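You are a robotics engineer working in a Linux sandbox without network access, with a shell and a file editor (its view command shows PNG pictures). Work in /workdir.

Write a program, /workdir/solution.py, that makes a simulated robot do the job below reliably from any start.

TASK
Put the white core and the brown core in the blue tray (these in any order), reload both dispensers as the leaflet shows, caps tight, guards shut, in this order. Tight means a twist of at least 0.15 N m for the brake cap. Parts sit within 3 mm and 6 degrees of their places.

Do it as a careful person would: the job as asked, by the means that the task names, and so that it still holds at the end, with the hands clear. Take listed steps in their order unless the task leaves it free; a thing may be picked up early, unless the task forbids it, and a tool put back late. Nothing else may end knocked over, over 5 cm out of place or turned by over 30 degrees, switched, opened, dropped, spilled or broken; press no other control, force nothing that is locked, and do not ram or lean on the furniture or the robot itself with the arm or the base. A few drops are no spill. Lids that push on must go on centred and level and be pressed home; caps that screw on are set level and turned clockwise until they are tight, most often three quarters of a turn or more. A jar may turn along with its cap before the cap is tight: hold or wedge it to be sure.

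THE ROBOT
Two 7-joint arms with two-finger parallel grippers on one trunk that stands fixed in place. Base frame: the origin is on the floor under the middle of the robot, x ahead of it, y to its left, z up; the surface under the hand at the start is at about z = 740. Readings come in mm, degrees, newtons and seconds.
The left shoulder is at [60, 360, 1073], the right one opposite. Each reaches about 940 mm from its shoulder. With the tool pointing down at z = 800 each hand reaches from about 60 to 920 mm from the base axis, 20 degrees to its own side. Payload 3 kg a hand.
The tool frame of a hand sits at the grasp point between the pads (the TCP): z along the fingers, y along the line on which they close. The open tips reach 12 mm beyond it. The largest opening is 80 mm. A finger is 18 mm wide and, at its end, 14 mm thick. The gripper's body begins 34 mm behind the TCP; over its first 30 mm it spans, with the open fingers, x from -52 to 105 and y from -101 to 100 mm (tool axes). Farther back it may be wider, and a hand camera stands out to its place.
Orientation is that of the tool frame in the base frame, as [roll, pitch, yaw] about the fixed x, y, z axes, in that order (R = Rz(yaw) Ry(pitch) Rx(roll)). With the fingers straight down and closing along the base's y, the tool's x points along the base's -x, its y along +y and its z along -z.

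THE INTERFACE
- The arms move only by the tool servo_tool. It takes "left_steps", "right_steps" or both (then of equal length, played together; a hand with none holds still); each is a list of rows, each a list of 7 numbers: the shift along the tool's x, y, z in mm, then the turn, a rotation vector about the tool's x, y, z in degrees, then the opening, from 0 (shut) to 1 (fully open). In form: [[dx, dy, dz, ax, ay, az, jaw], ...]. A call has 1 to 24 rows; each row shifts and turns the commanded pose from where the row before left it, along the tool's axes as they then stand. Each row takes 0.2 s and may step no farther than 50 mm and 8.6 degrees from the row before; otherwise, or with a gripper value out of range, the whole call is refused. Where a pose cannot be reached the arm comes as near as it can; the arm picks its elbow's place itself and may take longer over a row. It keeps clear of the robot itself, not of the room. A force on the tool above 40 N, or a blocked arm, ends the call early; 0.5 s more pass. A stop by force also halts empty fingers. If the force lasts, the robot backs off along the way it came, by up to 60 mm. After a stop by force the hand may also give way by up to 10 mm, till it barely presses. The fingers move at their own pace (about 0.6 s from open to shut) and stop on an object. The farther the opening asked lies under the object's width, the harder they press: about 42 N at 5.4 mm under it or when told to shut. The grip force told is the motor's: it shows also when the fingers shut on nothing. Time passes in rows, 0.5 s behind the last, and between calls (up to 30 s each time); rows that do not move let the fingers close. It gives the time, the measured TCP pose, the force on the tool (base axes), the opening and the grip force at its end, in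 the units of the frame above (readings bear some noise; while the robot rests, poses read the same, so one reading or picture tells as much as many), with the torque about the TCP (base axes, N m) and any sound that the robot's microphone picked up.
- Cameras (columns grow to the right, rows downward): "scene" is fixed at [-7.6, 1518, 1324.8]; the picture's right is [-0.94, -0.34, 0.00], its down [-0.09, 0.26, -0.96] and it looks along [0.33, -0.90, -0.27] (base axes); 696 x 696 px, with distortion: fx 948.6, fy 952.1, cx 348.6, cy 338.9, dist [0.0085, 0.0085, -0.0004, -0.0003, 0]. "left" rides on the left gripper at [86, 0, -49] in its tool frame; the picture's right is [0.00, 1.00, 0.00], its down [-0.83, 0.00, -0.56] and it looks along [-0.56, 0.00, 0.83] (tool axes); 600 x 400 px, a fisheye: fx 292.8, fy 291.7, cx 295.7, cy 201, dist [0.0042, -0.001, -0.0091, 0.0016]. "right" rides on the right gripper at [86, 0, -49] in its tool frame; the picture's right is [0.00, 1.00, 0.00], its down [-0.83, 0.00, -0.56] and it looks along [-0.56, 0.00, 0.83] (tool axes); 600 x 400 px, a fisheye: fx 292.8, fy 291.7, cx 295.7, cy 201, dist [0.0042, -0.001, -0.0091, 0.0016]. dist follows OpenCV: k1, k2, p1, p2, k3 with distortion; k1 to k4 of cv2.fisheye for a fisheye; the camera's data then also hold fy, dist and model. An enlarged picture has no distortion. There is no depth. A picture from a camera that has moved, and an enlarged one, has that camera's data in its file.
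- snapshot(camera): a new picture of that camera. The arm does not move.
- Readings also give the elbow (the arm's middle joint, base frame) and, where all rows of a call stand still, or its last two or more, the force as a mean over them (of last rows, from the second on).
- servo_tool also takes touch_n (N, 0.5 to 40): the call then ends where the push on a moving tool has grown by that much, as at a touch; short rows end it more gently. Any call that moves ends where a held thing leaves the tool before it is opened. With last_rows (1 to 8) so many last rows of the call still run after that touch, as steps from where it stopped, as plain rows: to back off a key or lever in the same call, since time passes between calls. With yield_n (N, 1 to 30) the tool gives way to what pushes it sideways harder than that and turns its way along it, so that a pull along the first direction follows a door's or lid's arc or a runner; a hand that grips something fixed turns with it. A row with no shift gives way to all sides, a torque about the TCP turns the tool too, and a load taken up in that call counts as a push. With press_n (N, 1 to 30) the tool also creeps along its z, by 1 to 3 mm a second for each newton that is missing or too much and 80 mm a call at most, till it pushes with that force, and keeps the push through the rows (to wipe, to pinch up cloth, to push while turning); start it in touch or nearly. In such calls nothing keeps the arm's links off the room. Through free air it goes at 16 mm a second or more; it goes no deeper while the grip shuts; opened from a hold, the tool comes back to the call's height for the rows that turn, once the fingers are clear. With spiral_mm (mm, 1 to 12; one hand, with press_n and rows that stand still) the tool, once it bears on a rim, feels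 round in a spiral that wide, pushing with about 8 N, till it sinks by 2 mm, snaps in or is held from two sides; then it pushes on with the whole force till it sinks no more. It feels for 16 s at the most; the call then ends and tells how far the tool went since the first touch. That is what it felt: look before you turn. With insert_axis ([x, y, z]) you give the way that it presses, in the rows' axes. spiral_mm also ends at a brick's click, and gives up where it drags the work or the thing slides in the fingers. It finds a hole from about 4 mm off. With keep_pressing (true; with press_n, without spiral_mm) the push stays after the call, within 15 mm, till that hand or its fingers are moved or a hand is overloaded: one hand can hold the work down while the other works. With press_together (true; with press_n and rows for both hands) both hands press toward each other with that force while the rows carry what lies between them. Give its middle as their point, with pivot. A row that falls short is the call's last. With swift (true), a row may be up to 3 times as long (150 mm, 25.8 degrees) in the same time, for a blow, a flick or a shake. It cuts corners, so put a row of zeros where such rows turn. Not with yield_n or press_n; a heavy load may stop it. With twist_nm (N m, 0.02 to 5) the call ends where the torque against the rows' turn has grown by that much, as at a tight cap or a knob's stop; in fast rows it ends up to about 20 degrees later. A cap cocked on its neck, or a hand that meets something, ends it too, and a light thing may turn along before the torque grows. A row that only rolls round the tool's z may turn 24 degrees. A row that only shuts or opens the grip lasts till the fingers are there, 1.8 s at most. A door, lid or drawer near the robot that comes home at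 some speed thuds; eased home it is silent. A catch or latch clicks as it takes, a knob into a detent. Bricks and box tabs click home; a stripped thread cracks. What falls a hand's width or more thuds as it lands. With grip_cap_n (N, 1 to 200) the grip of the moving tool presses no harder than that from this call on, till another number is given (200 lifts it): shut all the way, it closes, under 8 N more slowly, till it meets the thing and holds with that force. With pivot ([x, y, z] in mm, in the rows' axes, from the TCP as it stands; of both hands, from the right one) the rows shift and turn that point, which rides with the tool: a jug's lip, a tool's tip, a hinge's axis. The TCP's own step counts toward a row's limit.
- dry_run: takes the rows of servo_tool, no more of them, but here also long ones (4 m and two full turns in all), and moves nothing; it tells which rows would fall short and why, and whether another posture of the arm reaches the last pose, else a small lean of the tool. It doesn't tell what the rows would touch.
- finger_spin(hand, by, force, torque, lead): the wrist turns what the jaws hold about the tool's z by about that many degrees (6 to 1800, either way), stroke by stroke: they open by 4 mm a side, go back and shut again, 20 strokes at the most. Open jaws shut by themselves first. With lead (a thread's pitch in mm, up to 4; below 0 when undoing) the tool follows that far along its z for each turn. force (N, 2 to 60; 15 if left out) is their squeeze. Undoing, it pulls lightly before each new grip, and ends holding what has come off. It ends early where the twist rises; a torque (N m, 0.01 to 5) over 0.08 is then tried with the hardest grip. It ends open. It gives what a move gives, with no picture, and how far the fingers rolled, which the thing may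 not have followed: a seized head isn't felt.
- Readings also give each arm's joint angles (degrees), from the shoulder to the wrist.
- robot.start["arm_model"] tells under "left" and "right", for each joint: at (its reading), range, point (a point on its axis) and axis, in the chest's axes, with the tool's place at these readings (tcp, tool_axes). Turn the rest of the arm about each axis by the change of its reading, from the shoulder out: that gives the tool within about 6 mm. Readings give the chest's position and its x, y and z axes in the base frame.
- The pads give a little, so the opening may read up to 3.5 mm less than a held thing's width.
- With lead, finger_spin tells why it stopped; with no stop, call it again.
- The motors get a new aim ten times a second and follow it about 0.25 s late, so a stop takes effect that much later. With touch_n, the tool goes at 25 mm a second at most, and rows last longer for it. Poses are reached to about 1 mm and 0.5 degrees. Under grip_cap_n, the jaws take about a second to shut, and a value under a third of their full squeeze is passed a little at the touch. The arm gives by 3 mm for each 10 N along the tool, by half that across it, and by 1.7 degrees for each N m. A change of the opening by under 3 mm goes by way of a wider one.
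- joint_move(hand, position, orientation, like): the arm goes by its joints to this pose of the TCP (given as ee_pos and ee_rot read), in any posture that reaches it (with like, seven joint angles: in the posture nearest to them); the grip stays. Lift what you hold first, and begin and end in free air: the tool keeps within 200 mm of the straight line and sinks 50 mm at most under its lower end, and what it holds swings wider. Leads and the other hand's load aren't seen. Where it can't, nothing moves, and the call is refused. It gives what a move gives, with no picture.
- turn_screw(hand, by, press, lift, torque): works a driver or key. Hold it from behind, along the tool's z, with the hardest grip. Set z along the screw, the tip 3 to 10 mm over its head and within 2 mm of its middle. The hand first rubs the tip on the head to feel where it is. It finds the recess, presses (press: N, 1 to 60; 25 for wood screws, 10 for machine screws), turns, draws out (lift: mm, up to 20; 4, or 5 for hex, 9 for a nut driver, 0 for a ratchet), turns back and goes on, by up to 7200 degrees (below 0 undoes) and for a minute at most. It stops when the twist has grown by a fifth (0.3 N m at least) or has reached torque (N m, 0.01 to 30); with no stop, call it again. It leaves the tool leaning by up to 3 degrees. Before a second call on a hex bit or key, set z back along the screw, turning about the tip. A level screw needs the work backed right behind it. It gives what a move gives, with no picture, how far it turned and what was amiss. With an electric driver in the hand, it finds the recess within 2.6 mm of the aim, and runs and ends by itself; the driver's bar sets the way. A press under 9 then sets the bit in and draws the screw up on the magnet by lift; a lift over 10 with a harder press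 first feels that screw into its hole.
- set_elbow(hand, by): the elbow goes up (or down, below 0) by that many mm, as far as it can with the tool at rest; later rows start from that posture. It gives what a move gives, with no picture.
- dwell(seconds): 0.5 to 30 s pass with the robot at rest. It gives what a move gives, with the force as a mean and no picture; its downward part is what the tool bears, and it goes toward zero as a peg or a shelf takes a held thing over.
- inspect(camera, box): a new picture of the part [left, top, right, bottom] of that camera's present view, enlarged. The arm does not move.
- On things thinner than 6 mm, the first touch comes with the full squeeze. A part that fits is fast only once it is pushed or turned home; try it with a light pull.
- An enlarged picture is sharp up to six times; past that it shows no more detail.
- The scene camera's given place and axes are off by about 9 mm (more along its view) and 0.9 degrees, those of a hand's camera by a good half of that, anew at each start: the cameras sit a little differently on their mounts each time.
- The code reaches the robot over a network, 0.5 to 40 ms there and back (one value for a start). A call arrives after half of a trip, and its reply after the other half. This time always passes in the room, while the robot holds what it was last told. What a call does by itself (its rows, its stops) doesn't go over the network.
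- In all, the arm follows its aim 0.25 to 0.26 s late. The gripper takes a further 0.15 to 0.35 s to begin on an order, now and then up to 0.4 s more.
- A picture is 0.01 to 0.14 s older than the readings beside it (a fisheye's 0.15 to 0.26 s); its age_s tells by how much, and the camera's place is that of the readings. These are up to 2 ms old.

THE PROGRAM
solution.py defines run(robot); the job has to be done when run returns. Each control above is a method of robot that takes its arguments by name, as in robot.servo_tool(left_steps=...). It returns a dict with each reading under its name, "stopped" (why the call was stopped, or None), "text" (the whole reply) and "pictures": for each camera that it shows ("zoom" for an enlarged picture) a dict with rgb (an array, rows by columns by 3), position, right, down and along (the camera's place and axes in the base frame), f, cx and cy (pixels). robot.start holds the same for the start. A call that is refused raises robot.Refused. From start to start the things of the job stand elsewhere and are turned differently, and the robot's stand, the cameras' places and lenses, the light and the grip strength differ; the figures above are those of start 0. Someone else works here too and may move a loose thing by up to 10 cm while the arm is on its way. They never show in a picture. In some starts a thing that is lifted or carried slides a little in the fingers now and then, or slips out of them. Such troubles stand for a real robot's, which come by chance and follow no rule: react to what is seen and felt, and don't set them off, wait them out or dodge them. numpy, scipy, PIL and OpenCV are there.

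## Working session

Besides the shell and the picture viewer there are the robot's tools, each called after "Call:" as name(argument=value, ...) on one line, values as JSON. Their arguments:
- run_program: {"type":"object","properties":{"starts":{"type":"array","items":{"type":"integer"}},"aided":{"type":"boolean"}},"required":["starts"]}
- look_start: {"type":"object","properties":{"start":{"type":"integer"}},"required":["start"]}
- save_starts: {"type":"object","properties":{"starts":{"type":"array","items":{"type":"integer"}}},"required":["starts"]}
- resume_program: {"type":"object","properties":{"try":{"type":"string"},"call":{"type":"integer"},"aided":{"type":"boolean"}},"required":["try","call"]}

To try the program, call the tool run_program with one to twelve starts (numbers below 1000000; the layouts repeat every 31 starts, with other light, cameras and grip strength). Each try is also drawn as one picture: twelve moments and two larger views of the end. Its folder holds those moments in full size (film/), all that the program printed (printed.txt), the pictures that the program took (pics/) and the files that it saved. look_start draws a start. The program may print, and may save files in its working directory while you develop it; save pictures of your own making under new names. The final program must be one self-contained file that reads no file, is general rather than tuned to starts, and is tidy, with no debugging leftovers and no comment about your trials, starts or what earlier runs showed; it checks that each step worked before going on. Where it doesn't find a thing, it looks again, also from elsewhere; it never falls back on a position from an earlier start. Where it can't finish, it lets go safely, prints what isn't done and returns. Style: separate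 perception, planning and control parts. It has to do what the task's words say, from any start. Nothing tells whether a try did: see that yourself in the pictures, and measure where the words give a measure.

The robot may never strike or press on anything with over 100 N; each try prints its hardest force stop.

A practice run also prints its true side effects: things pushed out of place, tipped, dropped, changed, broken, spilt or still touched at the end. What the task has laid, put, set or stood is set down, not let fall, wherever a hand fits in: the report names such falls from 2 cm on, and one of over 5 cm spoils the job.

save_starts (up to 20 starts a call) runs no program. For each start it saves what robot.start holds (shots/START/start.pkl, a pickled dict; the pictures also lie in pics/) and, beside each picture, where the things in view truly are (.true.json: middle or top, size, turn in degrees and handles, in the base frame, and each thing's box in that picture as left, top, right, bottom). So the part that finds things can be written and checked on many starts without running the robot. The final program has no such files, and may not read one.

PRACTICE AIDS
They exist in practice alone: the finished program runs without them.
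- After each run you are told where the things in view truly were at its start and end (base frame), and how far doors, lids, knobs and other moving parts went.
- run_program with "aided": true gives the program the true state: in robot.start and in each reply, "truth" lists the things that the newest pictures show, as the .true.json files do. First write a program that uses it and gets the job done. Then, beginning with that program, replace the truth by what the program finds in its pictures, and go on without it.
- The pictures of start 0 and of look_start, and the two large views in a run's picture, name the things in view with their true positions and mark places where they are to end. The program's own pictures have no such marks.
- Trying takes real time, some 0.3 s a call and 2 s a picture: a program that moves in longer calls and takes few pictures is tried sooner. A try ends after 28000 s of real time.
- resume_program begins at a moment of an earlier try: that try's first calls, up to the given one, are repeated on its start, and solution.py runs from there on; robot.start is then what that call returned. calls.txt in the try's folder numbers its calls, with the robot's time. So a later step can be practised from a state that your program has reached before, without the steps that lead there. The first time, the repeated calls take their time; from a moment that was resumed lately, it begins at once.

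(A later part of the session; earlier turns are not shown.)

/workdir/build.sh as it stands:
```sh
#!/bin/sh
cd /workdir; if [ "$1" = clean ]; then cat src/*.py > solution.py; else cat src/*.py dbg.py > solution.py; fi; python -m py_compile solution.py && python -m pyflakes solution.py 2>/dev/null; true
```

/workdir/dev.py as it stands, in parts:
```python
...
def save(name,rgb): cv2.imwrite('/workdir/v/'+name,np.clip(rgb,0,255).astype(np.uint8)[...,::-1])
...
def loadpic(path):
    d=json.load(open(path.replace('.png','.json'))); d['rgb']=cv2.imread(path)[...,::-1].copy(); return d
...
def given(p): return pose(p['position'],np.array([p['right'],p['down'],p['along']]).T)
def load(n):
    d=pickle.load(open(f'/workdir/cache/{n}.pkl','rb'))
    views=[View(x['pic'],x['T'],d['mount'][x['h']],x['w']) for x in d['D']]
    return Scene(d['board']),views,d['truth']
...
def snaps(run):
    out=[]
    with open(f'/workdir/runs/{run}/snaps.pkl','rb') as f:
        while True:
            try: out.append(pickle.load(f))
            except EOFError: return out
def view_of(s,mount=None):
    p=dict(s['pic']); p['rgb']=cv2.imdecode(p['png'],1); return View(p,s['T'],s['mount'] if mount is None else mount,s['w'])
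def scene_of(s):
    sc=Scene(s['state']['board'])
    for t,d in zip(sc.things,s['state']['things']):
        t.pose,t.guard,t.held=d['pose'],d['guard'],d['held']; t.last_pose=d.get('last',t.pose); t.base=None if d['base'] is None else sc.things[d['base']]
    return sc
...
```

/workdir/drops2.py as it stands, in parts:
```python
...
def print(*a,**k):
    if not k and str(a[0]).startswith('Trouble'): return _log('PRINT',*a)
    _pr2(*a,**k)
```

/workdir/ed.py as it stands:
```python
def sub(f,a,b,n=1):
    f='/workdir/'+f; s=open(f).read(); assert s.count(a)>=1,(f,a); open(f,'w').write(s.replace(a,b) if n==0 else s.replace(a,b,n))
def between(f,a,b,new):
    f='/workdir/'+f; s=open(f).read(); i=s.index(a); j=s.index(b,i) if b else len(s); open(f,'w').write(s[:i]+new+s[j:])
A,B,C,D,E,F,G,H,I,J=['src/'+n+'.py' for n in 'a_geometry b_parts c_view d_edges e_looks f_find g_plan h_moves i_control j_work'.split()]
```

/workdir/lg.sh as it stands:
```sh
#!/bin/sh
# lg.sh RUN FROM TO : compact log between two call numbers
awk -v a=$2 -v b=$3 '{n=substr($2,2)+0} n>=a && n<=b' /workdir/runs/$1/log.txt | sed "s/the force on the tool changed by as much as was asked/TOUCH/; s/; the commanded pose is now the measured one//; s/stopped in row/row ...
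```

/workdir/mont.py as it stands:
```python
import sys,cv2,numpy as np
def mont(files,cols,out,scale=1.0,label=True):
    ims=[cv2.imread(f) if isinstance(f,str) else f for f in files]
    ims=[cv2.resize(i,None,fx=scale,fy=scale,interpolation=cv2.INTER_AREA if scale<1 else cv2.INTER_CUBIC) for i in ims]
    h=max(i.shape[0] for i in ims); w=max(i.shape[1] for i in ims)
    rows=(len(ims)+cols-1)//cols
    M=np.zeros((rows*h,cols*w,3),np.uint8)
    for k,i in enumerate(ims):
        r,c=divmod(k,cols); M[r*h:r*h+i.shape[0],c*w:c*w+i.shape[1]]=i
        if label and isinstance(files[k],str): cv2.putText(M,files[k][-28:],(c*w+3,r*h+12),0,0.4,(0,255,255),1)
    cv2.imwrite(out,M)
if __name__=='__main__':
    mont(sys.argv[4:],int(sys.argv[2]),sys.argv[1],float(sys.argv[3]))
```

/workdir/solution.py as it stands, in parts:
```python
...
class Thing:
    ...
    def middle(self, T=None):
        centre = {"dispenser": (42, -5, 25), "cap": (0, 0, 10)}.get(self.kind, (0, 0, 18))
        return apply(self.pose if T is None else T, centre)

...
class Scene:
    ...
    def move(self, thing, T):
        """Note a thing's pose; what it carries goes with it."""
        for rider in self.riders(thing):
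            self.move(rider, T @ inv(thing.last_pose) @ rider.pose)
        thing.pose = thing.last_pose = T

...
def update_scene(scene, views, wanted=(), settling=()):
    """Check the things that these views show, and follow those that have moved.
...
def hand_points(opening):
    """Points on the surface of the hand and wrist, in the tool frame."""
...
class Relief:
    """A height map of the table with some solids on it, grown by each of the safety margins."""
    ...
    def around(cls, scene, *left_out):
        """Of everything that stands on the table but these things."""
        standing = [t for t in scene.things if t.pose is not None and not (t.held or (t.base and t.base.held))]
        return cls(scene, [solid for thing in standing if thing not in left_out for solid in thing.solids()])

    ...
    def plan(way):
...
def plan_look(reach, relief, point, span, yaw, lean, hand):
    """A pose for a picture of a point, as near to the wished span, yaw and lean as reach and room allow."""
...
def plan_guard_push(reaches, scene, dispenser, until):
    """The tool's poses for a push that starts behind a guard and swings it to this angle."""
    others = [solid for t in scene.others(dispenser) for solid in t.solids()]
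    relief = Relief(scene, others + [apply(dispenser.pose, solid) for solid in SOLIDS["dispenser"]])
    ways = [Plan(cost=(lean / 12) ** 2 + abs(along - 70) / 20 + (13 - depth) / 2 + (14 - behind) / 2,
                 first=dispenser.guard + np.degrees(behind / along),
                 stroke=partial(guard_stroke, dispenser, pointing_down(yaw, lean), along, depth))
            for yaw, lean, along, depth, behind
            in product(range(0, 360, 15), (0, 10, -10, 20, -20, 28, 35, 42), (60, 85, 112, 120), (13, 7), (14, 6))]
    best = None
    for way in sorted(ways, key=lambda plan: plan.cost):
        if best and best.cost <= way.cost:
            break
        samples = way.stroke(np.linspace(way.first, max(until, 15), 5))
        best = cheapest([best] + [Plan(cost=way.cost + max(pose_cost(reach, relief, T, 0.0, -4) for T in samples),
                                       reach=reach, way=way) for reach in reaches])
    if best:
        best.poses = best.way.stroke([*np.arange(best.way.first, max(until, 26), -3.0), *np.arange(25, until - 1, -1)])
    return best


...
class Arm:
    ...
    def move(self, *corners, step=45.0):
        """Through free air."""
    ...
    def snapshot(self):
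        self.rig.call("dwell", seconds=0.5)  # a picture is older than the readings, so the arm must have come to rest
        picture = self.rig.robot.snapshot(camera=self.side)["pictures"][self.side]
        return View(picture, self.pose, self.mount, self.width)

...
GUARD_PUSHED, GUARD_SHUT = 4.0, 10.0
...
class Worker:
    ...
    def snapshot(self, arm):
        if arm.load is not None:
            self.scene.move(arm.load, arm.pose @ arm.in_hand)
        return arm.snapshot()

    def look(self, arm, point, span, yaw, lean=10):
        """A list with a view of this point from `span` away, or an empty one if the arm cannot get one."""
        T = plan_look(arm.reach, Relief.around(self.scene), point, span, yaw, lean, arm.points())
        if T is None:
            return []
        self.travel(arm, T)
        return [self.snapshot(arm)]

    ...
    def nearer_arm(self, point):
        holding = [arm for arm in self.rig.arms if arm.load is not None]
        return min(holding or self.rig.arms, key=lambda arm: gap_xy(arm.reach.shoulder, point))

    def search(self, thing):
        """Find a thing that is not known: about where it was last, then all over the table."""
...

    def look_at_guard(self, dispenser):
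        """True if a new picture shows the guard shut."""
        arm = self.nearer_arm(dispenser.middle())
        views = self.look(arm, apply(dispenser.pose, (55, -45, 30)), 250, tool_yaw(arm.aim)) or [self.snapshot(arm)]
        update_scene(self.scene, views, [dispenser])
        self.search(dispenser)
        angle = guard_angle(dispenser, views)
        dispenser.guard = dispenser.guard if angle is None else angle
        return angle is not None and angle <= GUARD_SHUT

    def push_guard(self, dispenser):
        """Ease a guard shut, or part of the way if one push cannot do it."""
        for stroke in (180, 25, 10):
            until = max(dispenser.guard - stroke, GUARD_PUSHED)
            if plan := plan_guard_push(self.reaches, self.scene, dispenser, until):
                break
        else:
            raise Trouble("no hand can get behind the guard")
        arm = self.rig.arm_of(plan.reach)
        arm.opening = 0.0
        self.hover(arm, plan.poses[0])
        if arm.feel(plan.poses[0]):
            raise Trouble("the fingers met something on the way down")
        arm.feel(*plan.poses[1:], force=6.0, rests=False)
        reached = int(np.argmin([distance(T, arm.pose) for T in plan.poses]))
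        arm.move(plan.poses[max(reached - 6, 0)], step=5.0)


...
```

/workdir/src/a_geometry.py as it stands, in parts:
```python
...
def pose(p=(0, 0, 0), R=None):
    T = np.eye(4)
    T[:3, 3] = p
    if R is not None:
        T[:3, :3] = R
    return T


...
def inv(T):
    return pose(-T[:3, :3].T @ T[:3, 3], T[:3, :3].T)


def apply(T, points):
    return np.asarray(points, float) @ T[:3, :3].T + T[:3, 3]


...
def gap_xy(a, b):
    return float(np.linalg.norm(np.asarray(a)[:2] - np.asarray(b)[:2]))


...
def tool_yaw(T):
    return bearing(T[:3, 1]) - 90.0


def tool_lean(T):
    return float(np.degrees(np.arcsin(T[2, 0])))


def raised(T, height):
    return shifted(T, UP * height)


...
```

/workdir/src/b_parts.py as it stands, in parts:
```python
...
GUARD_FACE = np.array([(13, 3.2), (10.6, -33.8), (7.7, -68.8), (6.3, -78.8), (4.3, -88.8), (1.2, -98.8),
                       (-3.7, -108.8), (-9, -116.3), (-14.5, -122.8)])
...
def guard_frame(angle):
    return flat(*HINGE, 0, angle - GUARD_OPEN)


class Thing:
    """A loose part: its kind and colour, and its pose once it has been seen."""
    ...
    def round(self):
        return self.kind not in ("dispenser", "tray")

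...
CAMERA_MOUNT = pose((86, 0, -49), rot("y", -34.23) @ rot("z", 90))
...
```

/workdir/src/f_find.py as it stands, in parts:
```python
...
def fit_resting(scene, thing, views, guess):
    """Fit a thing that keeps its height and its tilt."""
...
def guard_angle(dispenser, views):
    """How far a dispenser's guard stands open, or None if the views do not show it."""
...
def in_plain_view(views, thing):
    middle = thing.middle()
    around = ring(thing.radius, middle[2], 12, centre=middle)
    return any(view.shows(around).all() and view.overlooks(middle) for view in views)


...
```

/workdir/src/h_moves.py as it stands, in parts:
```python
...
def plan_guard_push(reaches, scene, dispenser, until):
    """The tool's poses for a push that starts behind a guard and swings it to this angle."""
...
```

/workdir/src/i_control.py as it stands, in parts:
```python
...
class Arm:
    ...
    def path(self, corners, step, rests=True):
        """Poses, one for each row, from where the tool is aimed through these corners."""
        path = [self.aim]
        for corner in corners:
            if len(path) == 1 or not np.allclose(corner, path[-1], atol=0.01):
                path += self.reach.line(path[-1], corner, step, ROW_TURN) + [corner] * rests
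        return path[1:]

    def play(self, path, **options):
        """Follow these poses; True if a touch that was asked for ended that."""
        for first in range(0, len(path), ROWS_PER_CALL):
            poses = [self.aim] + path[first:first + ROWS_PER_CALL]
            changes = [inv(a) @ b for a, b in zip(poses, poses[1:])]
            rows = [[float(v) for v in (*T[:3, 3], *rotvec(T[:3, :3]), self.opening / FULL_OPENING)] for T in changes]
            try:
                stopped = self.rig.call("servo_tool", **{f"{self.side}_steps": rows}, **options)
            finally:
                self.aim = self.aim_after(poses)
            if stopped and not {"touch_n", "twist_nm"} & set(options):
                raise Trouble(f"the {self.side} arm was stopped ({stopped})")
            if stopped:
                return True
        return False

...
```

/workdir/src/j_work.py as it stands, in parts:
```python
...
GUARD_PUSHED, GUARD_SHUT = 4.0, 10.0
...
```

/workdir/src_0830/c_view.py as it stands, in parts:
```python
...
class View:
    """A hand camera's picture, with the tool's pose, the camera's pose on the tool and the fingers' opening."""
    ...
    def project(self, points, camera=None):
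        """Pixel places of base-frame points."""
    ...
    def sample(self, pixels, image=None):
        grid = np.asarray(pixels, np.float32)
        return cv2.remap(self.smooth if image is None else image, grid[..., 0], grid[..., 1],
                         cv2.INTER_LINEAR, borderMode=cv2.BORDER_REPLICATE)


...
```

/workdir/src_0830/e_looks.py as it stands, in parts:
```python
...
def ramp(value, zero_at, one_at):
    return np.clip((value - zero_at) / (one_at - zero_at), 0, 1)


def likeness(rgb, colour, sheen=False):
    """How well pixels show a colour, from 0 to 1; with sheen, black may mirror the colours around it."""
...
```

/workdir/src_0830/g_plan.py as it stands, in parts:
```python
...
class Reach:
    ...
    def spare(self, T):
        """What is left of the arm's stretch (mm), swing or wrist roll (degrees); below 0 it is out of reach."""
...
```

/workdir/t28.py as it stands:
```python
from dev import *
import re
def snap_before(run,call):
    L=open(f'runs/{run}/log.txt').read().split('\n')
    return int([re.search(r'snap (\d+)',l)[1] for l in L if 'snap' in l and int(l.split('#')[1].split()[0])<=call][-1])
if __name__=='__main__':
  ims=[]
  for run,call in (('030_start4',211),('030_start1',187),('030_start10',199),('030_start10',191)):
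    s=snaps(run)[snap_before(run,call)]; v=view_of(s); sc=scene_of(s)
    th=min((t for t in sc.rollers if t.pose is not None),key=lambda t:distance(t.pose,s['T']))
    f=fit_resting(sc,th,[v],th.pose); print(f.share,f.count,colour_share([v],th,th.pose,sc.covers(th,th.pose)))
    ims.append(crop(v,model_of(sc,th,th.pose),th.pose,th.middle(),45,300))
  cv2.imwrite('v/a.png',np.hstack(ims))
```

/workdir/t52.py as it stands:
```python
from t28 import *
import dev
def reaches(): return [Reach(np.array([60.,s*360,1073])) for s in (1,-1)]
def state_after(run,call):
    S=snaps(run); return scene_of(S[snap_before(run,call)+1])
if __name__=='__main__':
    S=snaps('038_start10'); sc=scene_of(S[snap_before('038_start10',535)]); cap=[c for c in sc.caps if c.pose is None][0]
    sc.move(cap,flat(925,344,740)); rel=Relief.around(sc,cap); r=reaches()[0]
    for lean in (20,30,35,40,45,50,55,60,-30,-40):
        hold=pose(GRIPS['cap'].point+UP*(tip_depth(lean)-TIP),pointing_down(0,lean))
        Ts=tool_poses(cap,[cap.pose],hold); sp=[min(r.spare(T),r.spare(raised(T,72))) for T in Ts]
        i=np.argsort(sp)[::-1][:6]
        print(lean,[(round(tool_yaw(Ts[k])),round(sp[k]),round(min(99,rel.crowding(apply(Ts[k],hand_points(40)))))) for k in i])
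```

```bash
cd /workdir && cat > t73.py <<'E'
import glob,cv2,numpy as np,os,json
def pics(run): return sorted(f for f in glob.glob(f'runs/{run}/pics/*.png') if not os.path.basename(f).startswith('000'))
def tile(f,label,size=(420,280)):
    im=cv2.resize(cv2.imread(f),size,interpolation=cv2.INTER_AREA); cv2.putText(im,label,(4,18),0,0.55,(0,255,255),2); return im
P=pics('045_start114')[-16:]
print([(os.path.basename(p)[:-4],np.round(json.load(open(p[:-4]+'.json'))['position']).tolist()) for p in P])
ims=[tile(p,os.path.basename(p)[:-4]) for p in P[1:6]+P[-1:]]
cv2.imwrite('v/g.png',np.vstack([np.hstack(ims[i:i+3]) for i in range(0,6,3)]))
E
python t73.py; tail -135 runs/045_start114/calls.txt | head -62 | sed 's/servo_tool/s/; s/ s / /' | tr '\n' ';'; echo; grep -h "guard\|push" runs/042_start83/log.txt | tail -14 | cut -c1-120
```

```text
[('396_left', [754.0, 181.0, 906.0]), ('445_right', [745.0, -127.0, 1010.0]), ('456_right', [896.0, -130.0, 1026.0]), ('461_left', [724.0, 58.0, 998.0]), ('473_left', [722.0, 57.0, 998.0]), ('485_left', [720.0, 60.0, 998.0]), ('497_left', [720.0, 58.0, 998.0]), ('508_left', [719.0, 58.0, 1000.0]), ('521_left', [720.0, 59.0, 1000.0]), ('534_left', [721.0, 58.0, 999.0]), ('547_left', [718.0, 58.0, 998.0]), ('559_left', [720.0, 59.0, 1001.0]), ('572_left', [718.0, 58.0, 998.0]), ('585_left', [721.0, 59.0, 1000.0]), ('597_left', [719.0, 59.0, 996.0]), ('610_left', [719.0, 58.0, 1001.0])]
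429 910.8 s;430 912.9 s;431 914.6 s;432 920.4 s;433 922.3 s;434 926.7 s;435 927.7 dwell;436 927.7 snapshot;437 944.5 s;438 950.0 s;439 952.2 s;440 954.1 s;441 956.2 s;442 957.9 s;443 963.9 s;444 965.8 s;445 970.0 s;446 971.1 dwell;447 971.1 snapshot;448 985.8 s;449 991.6 s;450 993.8 s;451 995.7 s;452 997.8 s;453 999.5 s;454 1005.4 s;455 1007.3 s;456 1012.2 s;457 1013.3 dwell;458 1013.3 snapshot;459 1031.3 s;460 1036.8 s;461 1039.0 s;462 1040.9 s;463 1043.0 s;464 1044.7 s;465 1050.6 s;466 1052.5 s;467 1054.7 joint_move;468 1059.0 s;469 1060.1 dwell;470 1060.1 snapshot;471 1077.7 s;472 1083.2 s;473 1085.3 s;474 1087.2 s;475 1089.4 s;476 1091.1 s;477 1096.9 s;478 1098.8 s;479 1099.6 joint_move;480 1103.8 s;481 1104.8 dwell;482 1104.8 snapshot;483 1123.5 s;484 1129.3 s;485 1131.4 s;486 1133.3 s;487 1135.5 s;488 1137.2 s;489 1143.8 s;490 1146.4 s;
1526.8 #533  > look_at_guard the orange dispenser
1539.6 #538   guard the teal dispenser None
1539.6 #538   see the orange dispenser: [791.4 104.1 752.3] yaw 0.8 tilt 0.0 guard 72 | err [-1.4 -0.3 -4.7] true tilt 0
1539.6 #538   guard the orange dispenser 71.0
1539.6 #538  > push_guard the orange dispenser
1569.1 #544  > look_at_guard the orange dispenser
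1582.3 #549   guard the teal dispenser None
1582.3 #549   see the orange dispenser: [791.5 103.8 752.3] yaw 1.0 tilt 0.0 guard 71 | err [-1.3 -0.4 -4.7] true tilt 0
1582.3 #549   guard the orange dispenser 60.4
1582.3 #549  > push_guard the orange dispenser
1611.4 #556  > look_at_guard the orange dispenser
1624.3 #561   guard the teal dispenser None
1624.3 #561   see the orange dispenser: [791.9 104.3 752.3] yaw 0.8 tilt 0.0 guard 60 | err [-0.9 -0.1 -4.7] true tilt 0
1624.3 #561   guard the orange dispenser 4.0
```

View /workdir/v/g.png

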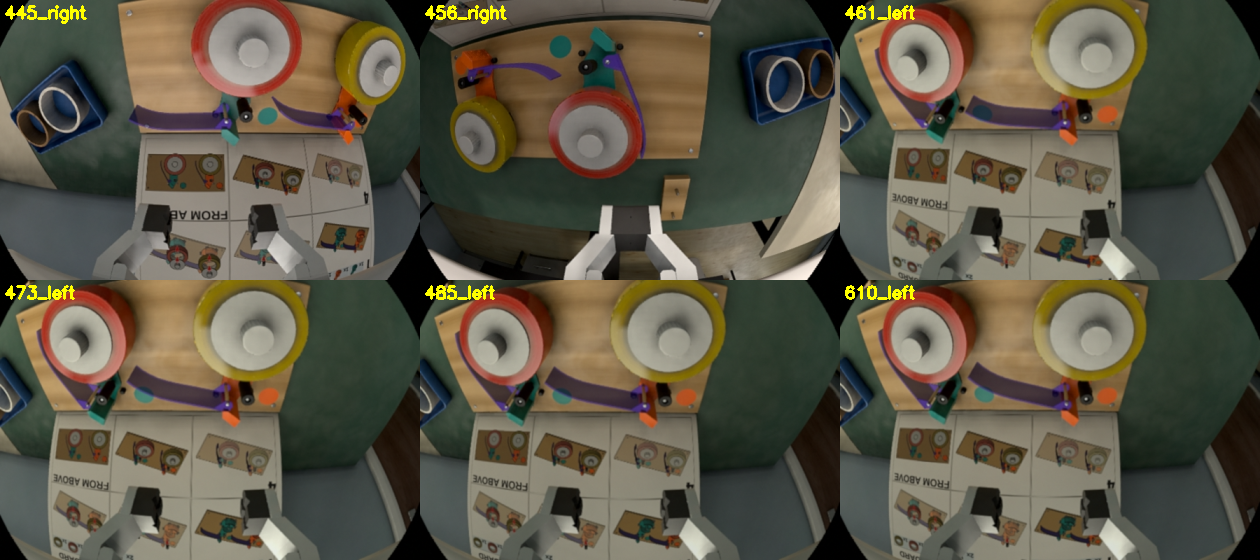

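```bash
cd /workdir && export OMP_NUM_THREADS=1 OPENBLAS_NUM_THREADS=1 && ./lg.sh 042_start83 538 556 170 | grep "\. [LR]" | cut -c1-150; cat > t74.py <<'E'
from t52 import *
import time
S=snaps('042_start83'); sc=scene_of(S[-1]); d=sc.dispensers[1]
for g in (71,66,62,60,59,58,57,55,50,45):
    d.guard=g
    for stroke in (180,25,10):
        until=max(g-stroke,GUARD_PUSHED); t0=time.time(); p=plan_guard_push(reaches(),sc,d,until)
        if p:
            a=p.way.stroke.args; T=p.poses[0]
            print(g,stroke,'side',int(p.reach.side),'yaw',round(tool_yaw(T)),'lean',round(tool_lean(T)),'along',a[2],'depth',a[3],'first',round(p.way.first),'cost',round(p.cost,1),T[:3,3].round(),'spare',[round(p.reach.spare(x)) for x in (T,raised(T,72),p.poses[len(p.poses)//2],p.poses[-1])],len(p.poses),round(time.time()-t0,1)); break
E
python t74.py
```

```text
1555.6 #539 . L 17 [ 380.5 481.4 1028.6] [179.9 0.1 179.9] F [0.8 0.6 0.1] w 39.6 J [-20 -34 0] 
1561.2 #540 . R 24 [ 796.8 -117. 888.6] [179.8 -34.3 -33.1] F [-0.3 0. 0.6] w 0.1 J [-2 51 34] 
1563.3 #541 . R 8 [891.8 -34.1 840.9] [180. -41.7 0. ] F [0.8 0.6 0.1] w 0.1 J [ 7 80 35] 
1565.2 #542 . R 7 t4 [891.5 -33.9 809.5] [180. -41.7 0. ] F [-0.2 1. -0.2] w 0.1 J [10 86 35] 
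1567.4 #543 . R 8 t6 [869.6 -34.3 810.1] [180. -41.8 0. ] F [-0.1 -0.4 0.8] w 0.1 J [ 6 76 31] 
1569.1 #544 . R 6 [891.7 -33.9 810.4] [180. -41.7 0. ] F [0.5 0.8 0.7] w 0.1 J [10 86 34] 
1575.0 #545 . R 24 [ 492.4 -379.5 992. ] [ 179.9 -9.4 -139.9] F [-0.3 0.9 0. ] w 0.1 J [-37 -12 36] 
1577.0 #546 . R 7 [ 379.6 -479.1 1032.8] [ 179.9 -0.1 -179.9] F [-0.6 -0.1 -0.5] w 0.1 J [-43 -37 22] 
1581.3 #547 . L 17 [809.8 62. 964.8] [-179.9 10. 179.9] F [0.2 0.4 0.1] w 39.6 J [13 52 15] 
1589.9 #550 . L 17 [ 376.7 480.6 1029. ] [ 179.8 0.2 -179.8] F [0. 0.8 0.4] w 39.6 J [-20 -35 0] 
1595.4 #551 . R 24 [ 772.2 -125. 895.8] [179.5 -27.6 -26.5] F [ 0.3 -0.1 0.2] w 0.1 J [-7 47 36] 
1597.7 #552 . R 9 [880. -26.7 839.7] [179.8 -34.7 15.2] F [-0.4 -1.1 -0.6] w 0.1 J [ 3 80 43] 
1599.6 #553 . R 7 t4 [881.2 -26.7 809.3] [179.8 -34.7 15.2] F [-0.3 -0.5 -0.6] w 0.1 J [ 5 85 42] 
1605.0 #554 . R 24 t6 [816.3 -5.5 809.5] [179.8 -34.8 15.3] F [0.3 0.5 0.3] w 0.1 J [ 0 70 37] 
1610.1 #555 . R 23 t6 [785.2 26.7 809.1] [179.8 -34.7 15.2] F [-0.7 0.6 -0.3] w 0.1 J [ 2 67 35] 
1611.4 #556 . R 4 [791.3 18.1 808.6] [179.8 -34.7 15.2] F [ 0.2 0. -0.2] w 0.1 J [ 2 68 35] 
71 10 side -1 yaw -180 lean 42 along 120 depth 7 first 74 cost 26.4 [894. -35. 810.] spare [-3, 10, 8, 18] 5 4.7
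66 25 side -1 yaw -165 lean 42 along 112 depth 7 first 69 cost 25.4 [892. -28. 810.] spare [1, 14, 16, 17] 10 4.9
62 180 side -1 yaw -165 lean 35 along 112 depth 7 first 65 cost 21.8 [886. -28. 810.] spare [-1, 10, 20, 22] 36 5.1
60 180 side -1 yaw -165 lean 35 along 112 depth 7 first 63 cost 21.2 [882. -28. 810.] spare [2, 13, 20, 22] 35 5.9
59 180 side -1 yaw -165 lean 35 along 112 depth 7 first 66 cost 18.2 [888. -28. 810.] spare [-3, 8, 20, 22] 36 5.6
58 180 side -1 yaw -165 lean 35 along 112 depth 7 first 65 cost 17.9 [886. -28. 810.] spare [-1, 10, 20, 22] 36 8.3
57 180 side -1 yaw -165 lean 35 along 112 depth 7 first 64 cost 17.5 [884. -28. 810.] spare [0, 11, 20, 22] 35 4.9
55 180 side -1 yaw -165 lean 35 along 112 depth 7 first 62 cost 16.9 [880. -28. 810.] spare [4, 15, 20, 22] 35 5.2
50 180 side -1 yaw -165 lean 28 along 112 depth 13 first 57 cost 12.2 [874. -28. 804.] spare [-3, 6, 19, 22] 33 4.2
45 180 side -1 yaw -165 lean 28 along 112 depth 13 first 52 cost 10.7 [864. -27. 804.] spare [5, 15, 20, 22] 31 3.8
```

```bash
cd /workdir && export OMP_NUM_THREADS=1 OPENBLAS_NUM_THREADS=1 && cat > t75.py <<'E'
from t52 import *
def view_file(f,w=40):
    p=loadpic(f); cam=given(p); return View(p,cam@inv(CAMERA_MOUNT),CAMERA_MOUNT,w)
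face=np.vstack([np.c_[GUARD_FACE[1:],np.full(len(GUARD_FACE)-1,z)] for z in (25,35,45)])
if __name__=='__main__':
  S=snaps('042_start83')
  for n in ('461_left','473_left','485_left','610_left'):
    sc=scene_of(S[-1]); d=sc.dispensers[1]; d.guard=70; v=view_file(f'runs/045_start114/pics/{n}.png')
    f=fit_resting(sc,d,[v],d.pose); d.pose=f.pose
    m=likeness(v.smooth,'purple').astype(np.float32)
    pts=lambda a: apply(d.pose@guard_frame(a),face)
    pr=[round(float(v.sample(v.project(pts(a))[None],m)[0].mean()),2) for a in range(48,78,3)]
    a=70 if n=='461_left' else 59
    rgb=v.sample(v.project(pts(a))[None])[0]; hsv=cv2.cvtColor(rgb[None],cv2.COLOR_RGB2HSV)[0]
    print(n,round(f.share,2),guard_angle(d,[v]),pr,'rgb',np.median(rgb,0).round(),'hsv',np.median(hsv,0).round(2))
E
python t75.py
```

```text
461_left 0.9 None [0.0, 0.0, 0.0, 0.0, 0.0, 0.0, 0.0, 0.0, 0.0, 0.0] rgb [62. 49. 61.] hsv [304.04   0.24  62.23]
473_left 0.83 None [0.0, 0.0, 0.0, 0.0, 0.01, 0.0, 0.0, 0.02, 0.0, 0.0] rgb [68. 54. 61.] hsv [340.97   0.25  71.45]
485_left 0.86 None [0.0, 0.0, 0.0, 0.0, 0.0, 0.01, 0.0, 0.01, 0.0, 0.0] rgb [65. 51. 56.] hsv [338.91   0.25  65.95]
610_left 0.83 None [0.0, 0.0, 0.0, 0.01, 0.0, 0.0, 0.01, 0.0, 0.0, 0.0] rgb [67. 53. 56.] hsv [339.52   0.22  66.87]
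```

```bash
cd /workdir && export OMP_NUM_THREADS=1 OPENBLAS_NUM_THREADS=1 && python - <<'E'
from dev import *
S=snaps('042_start83'); print([t for t in S[-1]['truth'] if 'guard' in t['name']][:1])
E
cat > t76.py <<'E'
"""collect views of guards with their true angles"""
from dev import *
import sys,os
out=[]
for run in sorted(os.path.basename(r) for r in glob.glob('runs/039_*')+glob.glob('runs/04[123]_*')+glob.glob('runs/038_*')):
    if not os.path.exists(f'runs/{run}/snaps.pkl'): continue
    S=snaps(run)
    for i,s in enumerate(S[:-1]+S[-1:]):
        if not s['state'] or not s['truth']: continue
        sc=scene_of(S[min(i+1,len(S)-1)]); sc0=scene_of(s); v=None
        for k,(d,d0) in enumerate(zip(sc.dispensers,sc0.dispensers)):
            g=[t for t in s['truth'] if t['name']==f'{d.colour} hand dispenser guard']; b=[t for t in s['truth'] if t['name']==f'{d.colour} hand dispenser']
            if d.pose is None or d.held or d0.held or not g or not b: continue
            if gap_xy(apply(d.pose,(44.2,0,25)),b[0]['centre'])>3: continue
            v=v or view_of(s)
            if in_plain_view([v],d): out.append(dict(run=run,i=i,last=len(S)-i,s={k:s[k] for k in ('pic','T','mount','w')},pose=d.pose,colour=d.colour,g=g[0]))
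pickle.dump(out,open('cache_guard.pkl','wb')); print(len(out))
E
time python t76.py
```

```text
[{'name': 'orange hand dispenser guard', 'centre': [830.0, 55.0, 782.0], 'handles': [[771.0, 46.0, 784.0]], 'moves': 'turns', 'axis': [0.0, 0.0, 1.0], 'pivot': [884.0, 85.0, 777.0], 'now': 4.9, 'shut_open': [14.0, 70.0]}]
1195
real	2m43.050s
user	2m25.766s
sys	0m3.058s
```

```bash
cd /workdir && export OMP_NUM_THREADS=1 OPENBLAS_NUM_THREADS=1 && cat > t77.py <<'E'
from dev import *
import dev,sys
D=pickle.load(open('cache_guard.pkl','rb'))
old=likeness
def new(rgb,colour,sheen=False):
    if colour!='purple': return old(rgb,colour,sheen)
    hue,saturation,_=np.moveaxis(cv2.cvtColor(rgb.astype(np.float32),cv2.COLOR_RGB2HSV),-1,0)
    return np.maximum(old(rgb,colour),0.5*ramp(abs(hue-300),55,40)*ramp(saturation,0.14,0.22)*ramp(saturation,0.6,0.45))
res=[]
for c in D:
    v=view_of(c['s']); d=Thing(c['colour'],'dispenser',c['pose']); r=[]
    for f in (old,new):
        dev.likeness=f; a=guard_angle(d,[v]); r.append(np.nan if a is None else a-c['g']['now'])
    res.append(r+[c['g']['now'],c['last']])
res=np.array(res); np.save('cache_guard_res.npy',res)
for name,sel in (('all',res[:,2]>-9),('shut',res[:,2]<14),('last5',res[:,3]<=5)):
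    for k in (0,1):
        e=res[sel,k]; print(name,('old','new')[k],len(e),'none',np.isnan(e).sum(),'>3',(abs(e)>3).sum(),'>8',(abs(e)>8).sum(),'median',np.nanmedian(e).round(1))
for c,r in zip(D,res):
    if abs(r[1])>8 or abs(r[0])>8: print(c['run'],c['i'],c['colour'],r.round(0))
E
time python t77.py | head -50
```

```text
all old 1195 none 122 >3 16 >8 3 median -0.6
all new 1195 none 33 >3 26 >8 11 median -0.6
shut old 111 none 62 >3 0 >8 0 median -1.0
shut new 111 none 0 >3 7 >8 7 median -0.8
last5 old 208 none 65 >3 0 >8 0 median -1.3
last5 new 208 none 0 >3 7 >8 7 median -1.0
038_start1 135 teal [nan 16.  7.  2.]
038_start10 73 orange [-15.  -3.  70.  21.]
038_start10 92 teal [nan 15.  7.  2.]
038_start10 93 teal [nan 15.  7.  1.]
038_start7 84 teal [nan 17.  6.  1.]
038_start9 38 teal [25. -2. 71. 75.]
039_start29 56 orange [ -1. -11.  78.   7.]
039_start49 64 orange [-11. -11.  70.  11.]
041_start73 99 teal [nan 16.  6.  1.]
041_start75 56 orange [ nan -24.  71.  15.]
041_start81 96 orange [ -2. -21.  71.  16.]
041_start81 110 teal [nan 17.  6.  2.]
041_start81 111 teal [nan 17.  6.  1.]
real	4m1.575s
user	3m56.698s
sys	0m6.231s
```

```bash
cd /workdir && export OMP_NUM_THREADS=1 OPENBLAS_NUM_THREADS=1 && cp solution.py solution_044.py && cat > e61.py <<'E'
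from ed import *
between(J,'    def look_at_guard(','    def push_guard(','''    def look_at_guard(self, dispenser):
        """True if a new picture shows the guard shut."""
        arm = self.nearer_arm(dispenser.middle())
        yaw = tool_yaw(arm.aim)
        for turn in (0, 180, 90, -90):  # from some sides the guard mirrors the board and hardly shows its colour
            views = self.look(arm, apply(dispenser.pose, (55, -45, 30)), 250, yaw + turn) or [self.snapshot(arm)]
            update_scene(self.scene, views, [dispenser])
            self.search(dispenser)
            if (angle := guard_angle(dispenser, views)) is not None:
                dispenser.guard = angle
                return angle <= GUARD_SHUT
        return False

''')
sub(J,'''        arm.move(plan.poses[max(reached - 6, 0)], step=5.0)
''','''        dispenser.guard = min(dispenser.guard, plan.angles[reached])
        arm.move(plan.poses[max(reached - 6, 0)], step=5.0)
''')
sub(H,'''        best.poses = best.way.stroke([*np.arange(best.way.first, max(until, 26), -3.0), *np.arange(25, until - 1, -1)])
''','''        best.angles = [*np.arange(best.way.first, max(until, 26), -3.0), *np.arange(25, until - 1, -1)]
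        best.poses = best.way.stroke(best.angles)
''')
E
python e61.py && ./build.sh clean && awk 'length>120' solution.py; cat > t78.py <<'E'
from t52 import *
S=snaps('042_start83'); sc=scene_of(S[-1]); rel=Relief.around(sc)
for d,r in zip(sc.dispensers,reaches()[::-1]):
    for turn in (0,180,90,-90):
        T=plan_look(r,rel,apply(d.pose,(55,-45,30)),250,turn,10,hand_points(40))
        print(d.colour,turn,None if T is None else ((T@CAMERA_MOUNT)[:3,3].round(),round(tool_yaw(T)),round(tool_lean(T))))
d=sc.dispensers[1]
for g in (np.float64(61.9),30.,12.,np.float64(4.0)):
    d.guard=g; p=plan_guard_push(reaches(),sc,d,GUARD_PUSHED); print(g,p and (len(p.angles),len(p.poses),round(p.angles[0]),p.angles[-1]))
E
python t78.py
```

```text
teal 0 (array([ 742., -131., 1009.]), 0, -5)
teal 180 (array([ 891., -131., 1029.]), -180, 10)
teal 90 (array([ 878., -161., 1029.]), -225, 10)
teal -90 (array([ 848., -131., 1032.]), -90, 20)
orange 0 (array([722.,  60., 999.]), 0, -10)
orange 180 (array([ 891.,   60., 1029.]), -180, 10)
orange 90 (array([ 889.,   49., 1029.]), -195, 10)
orange -90 (array([ 889.,   71., 1029.]), -165, 10)
61.9 (35, 35, 65, np.float64(4.0))
30.0 (26, 26, 37, np.float64(4.0))
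12.0 (22, 22, 25, np.float64(4.0))
4.0 (22, 22, 25, np.float64(4.0))
```

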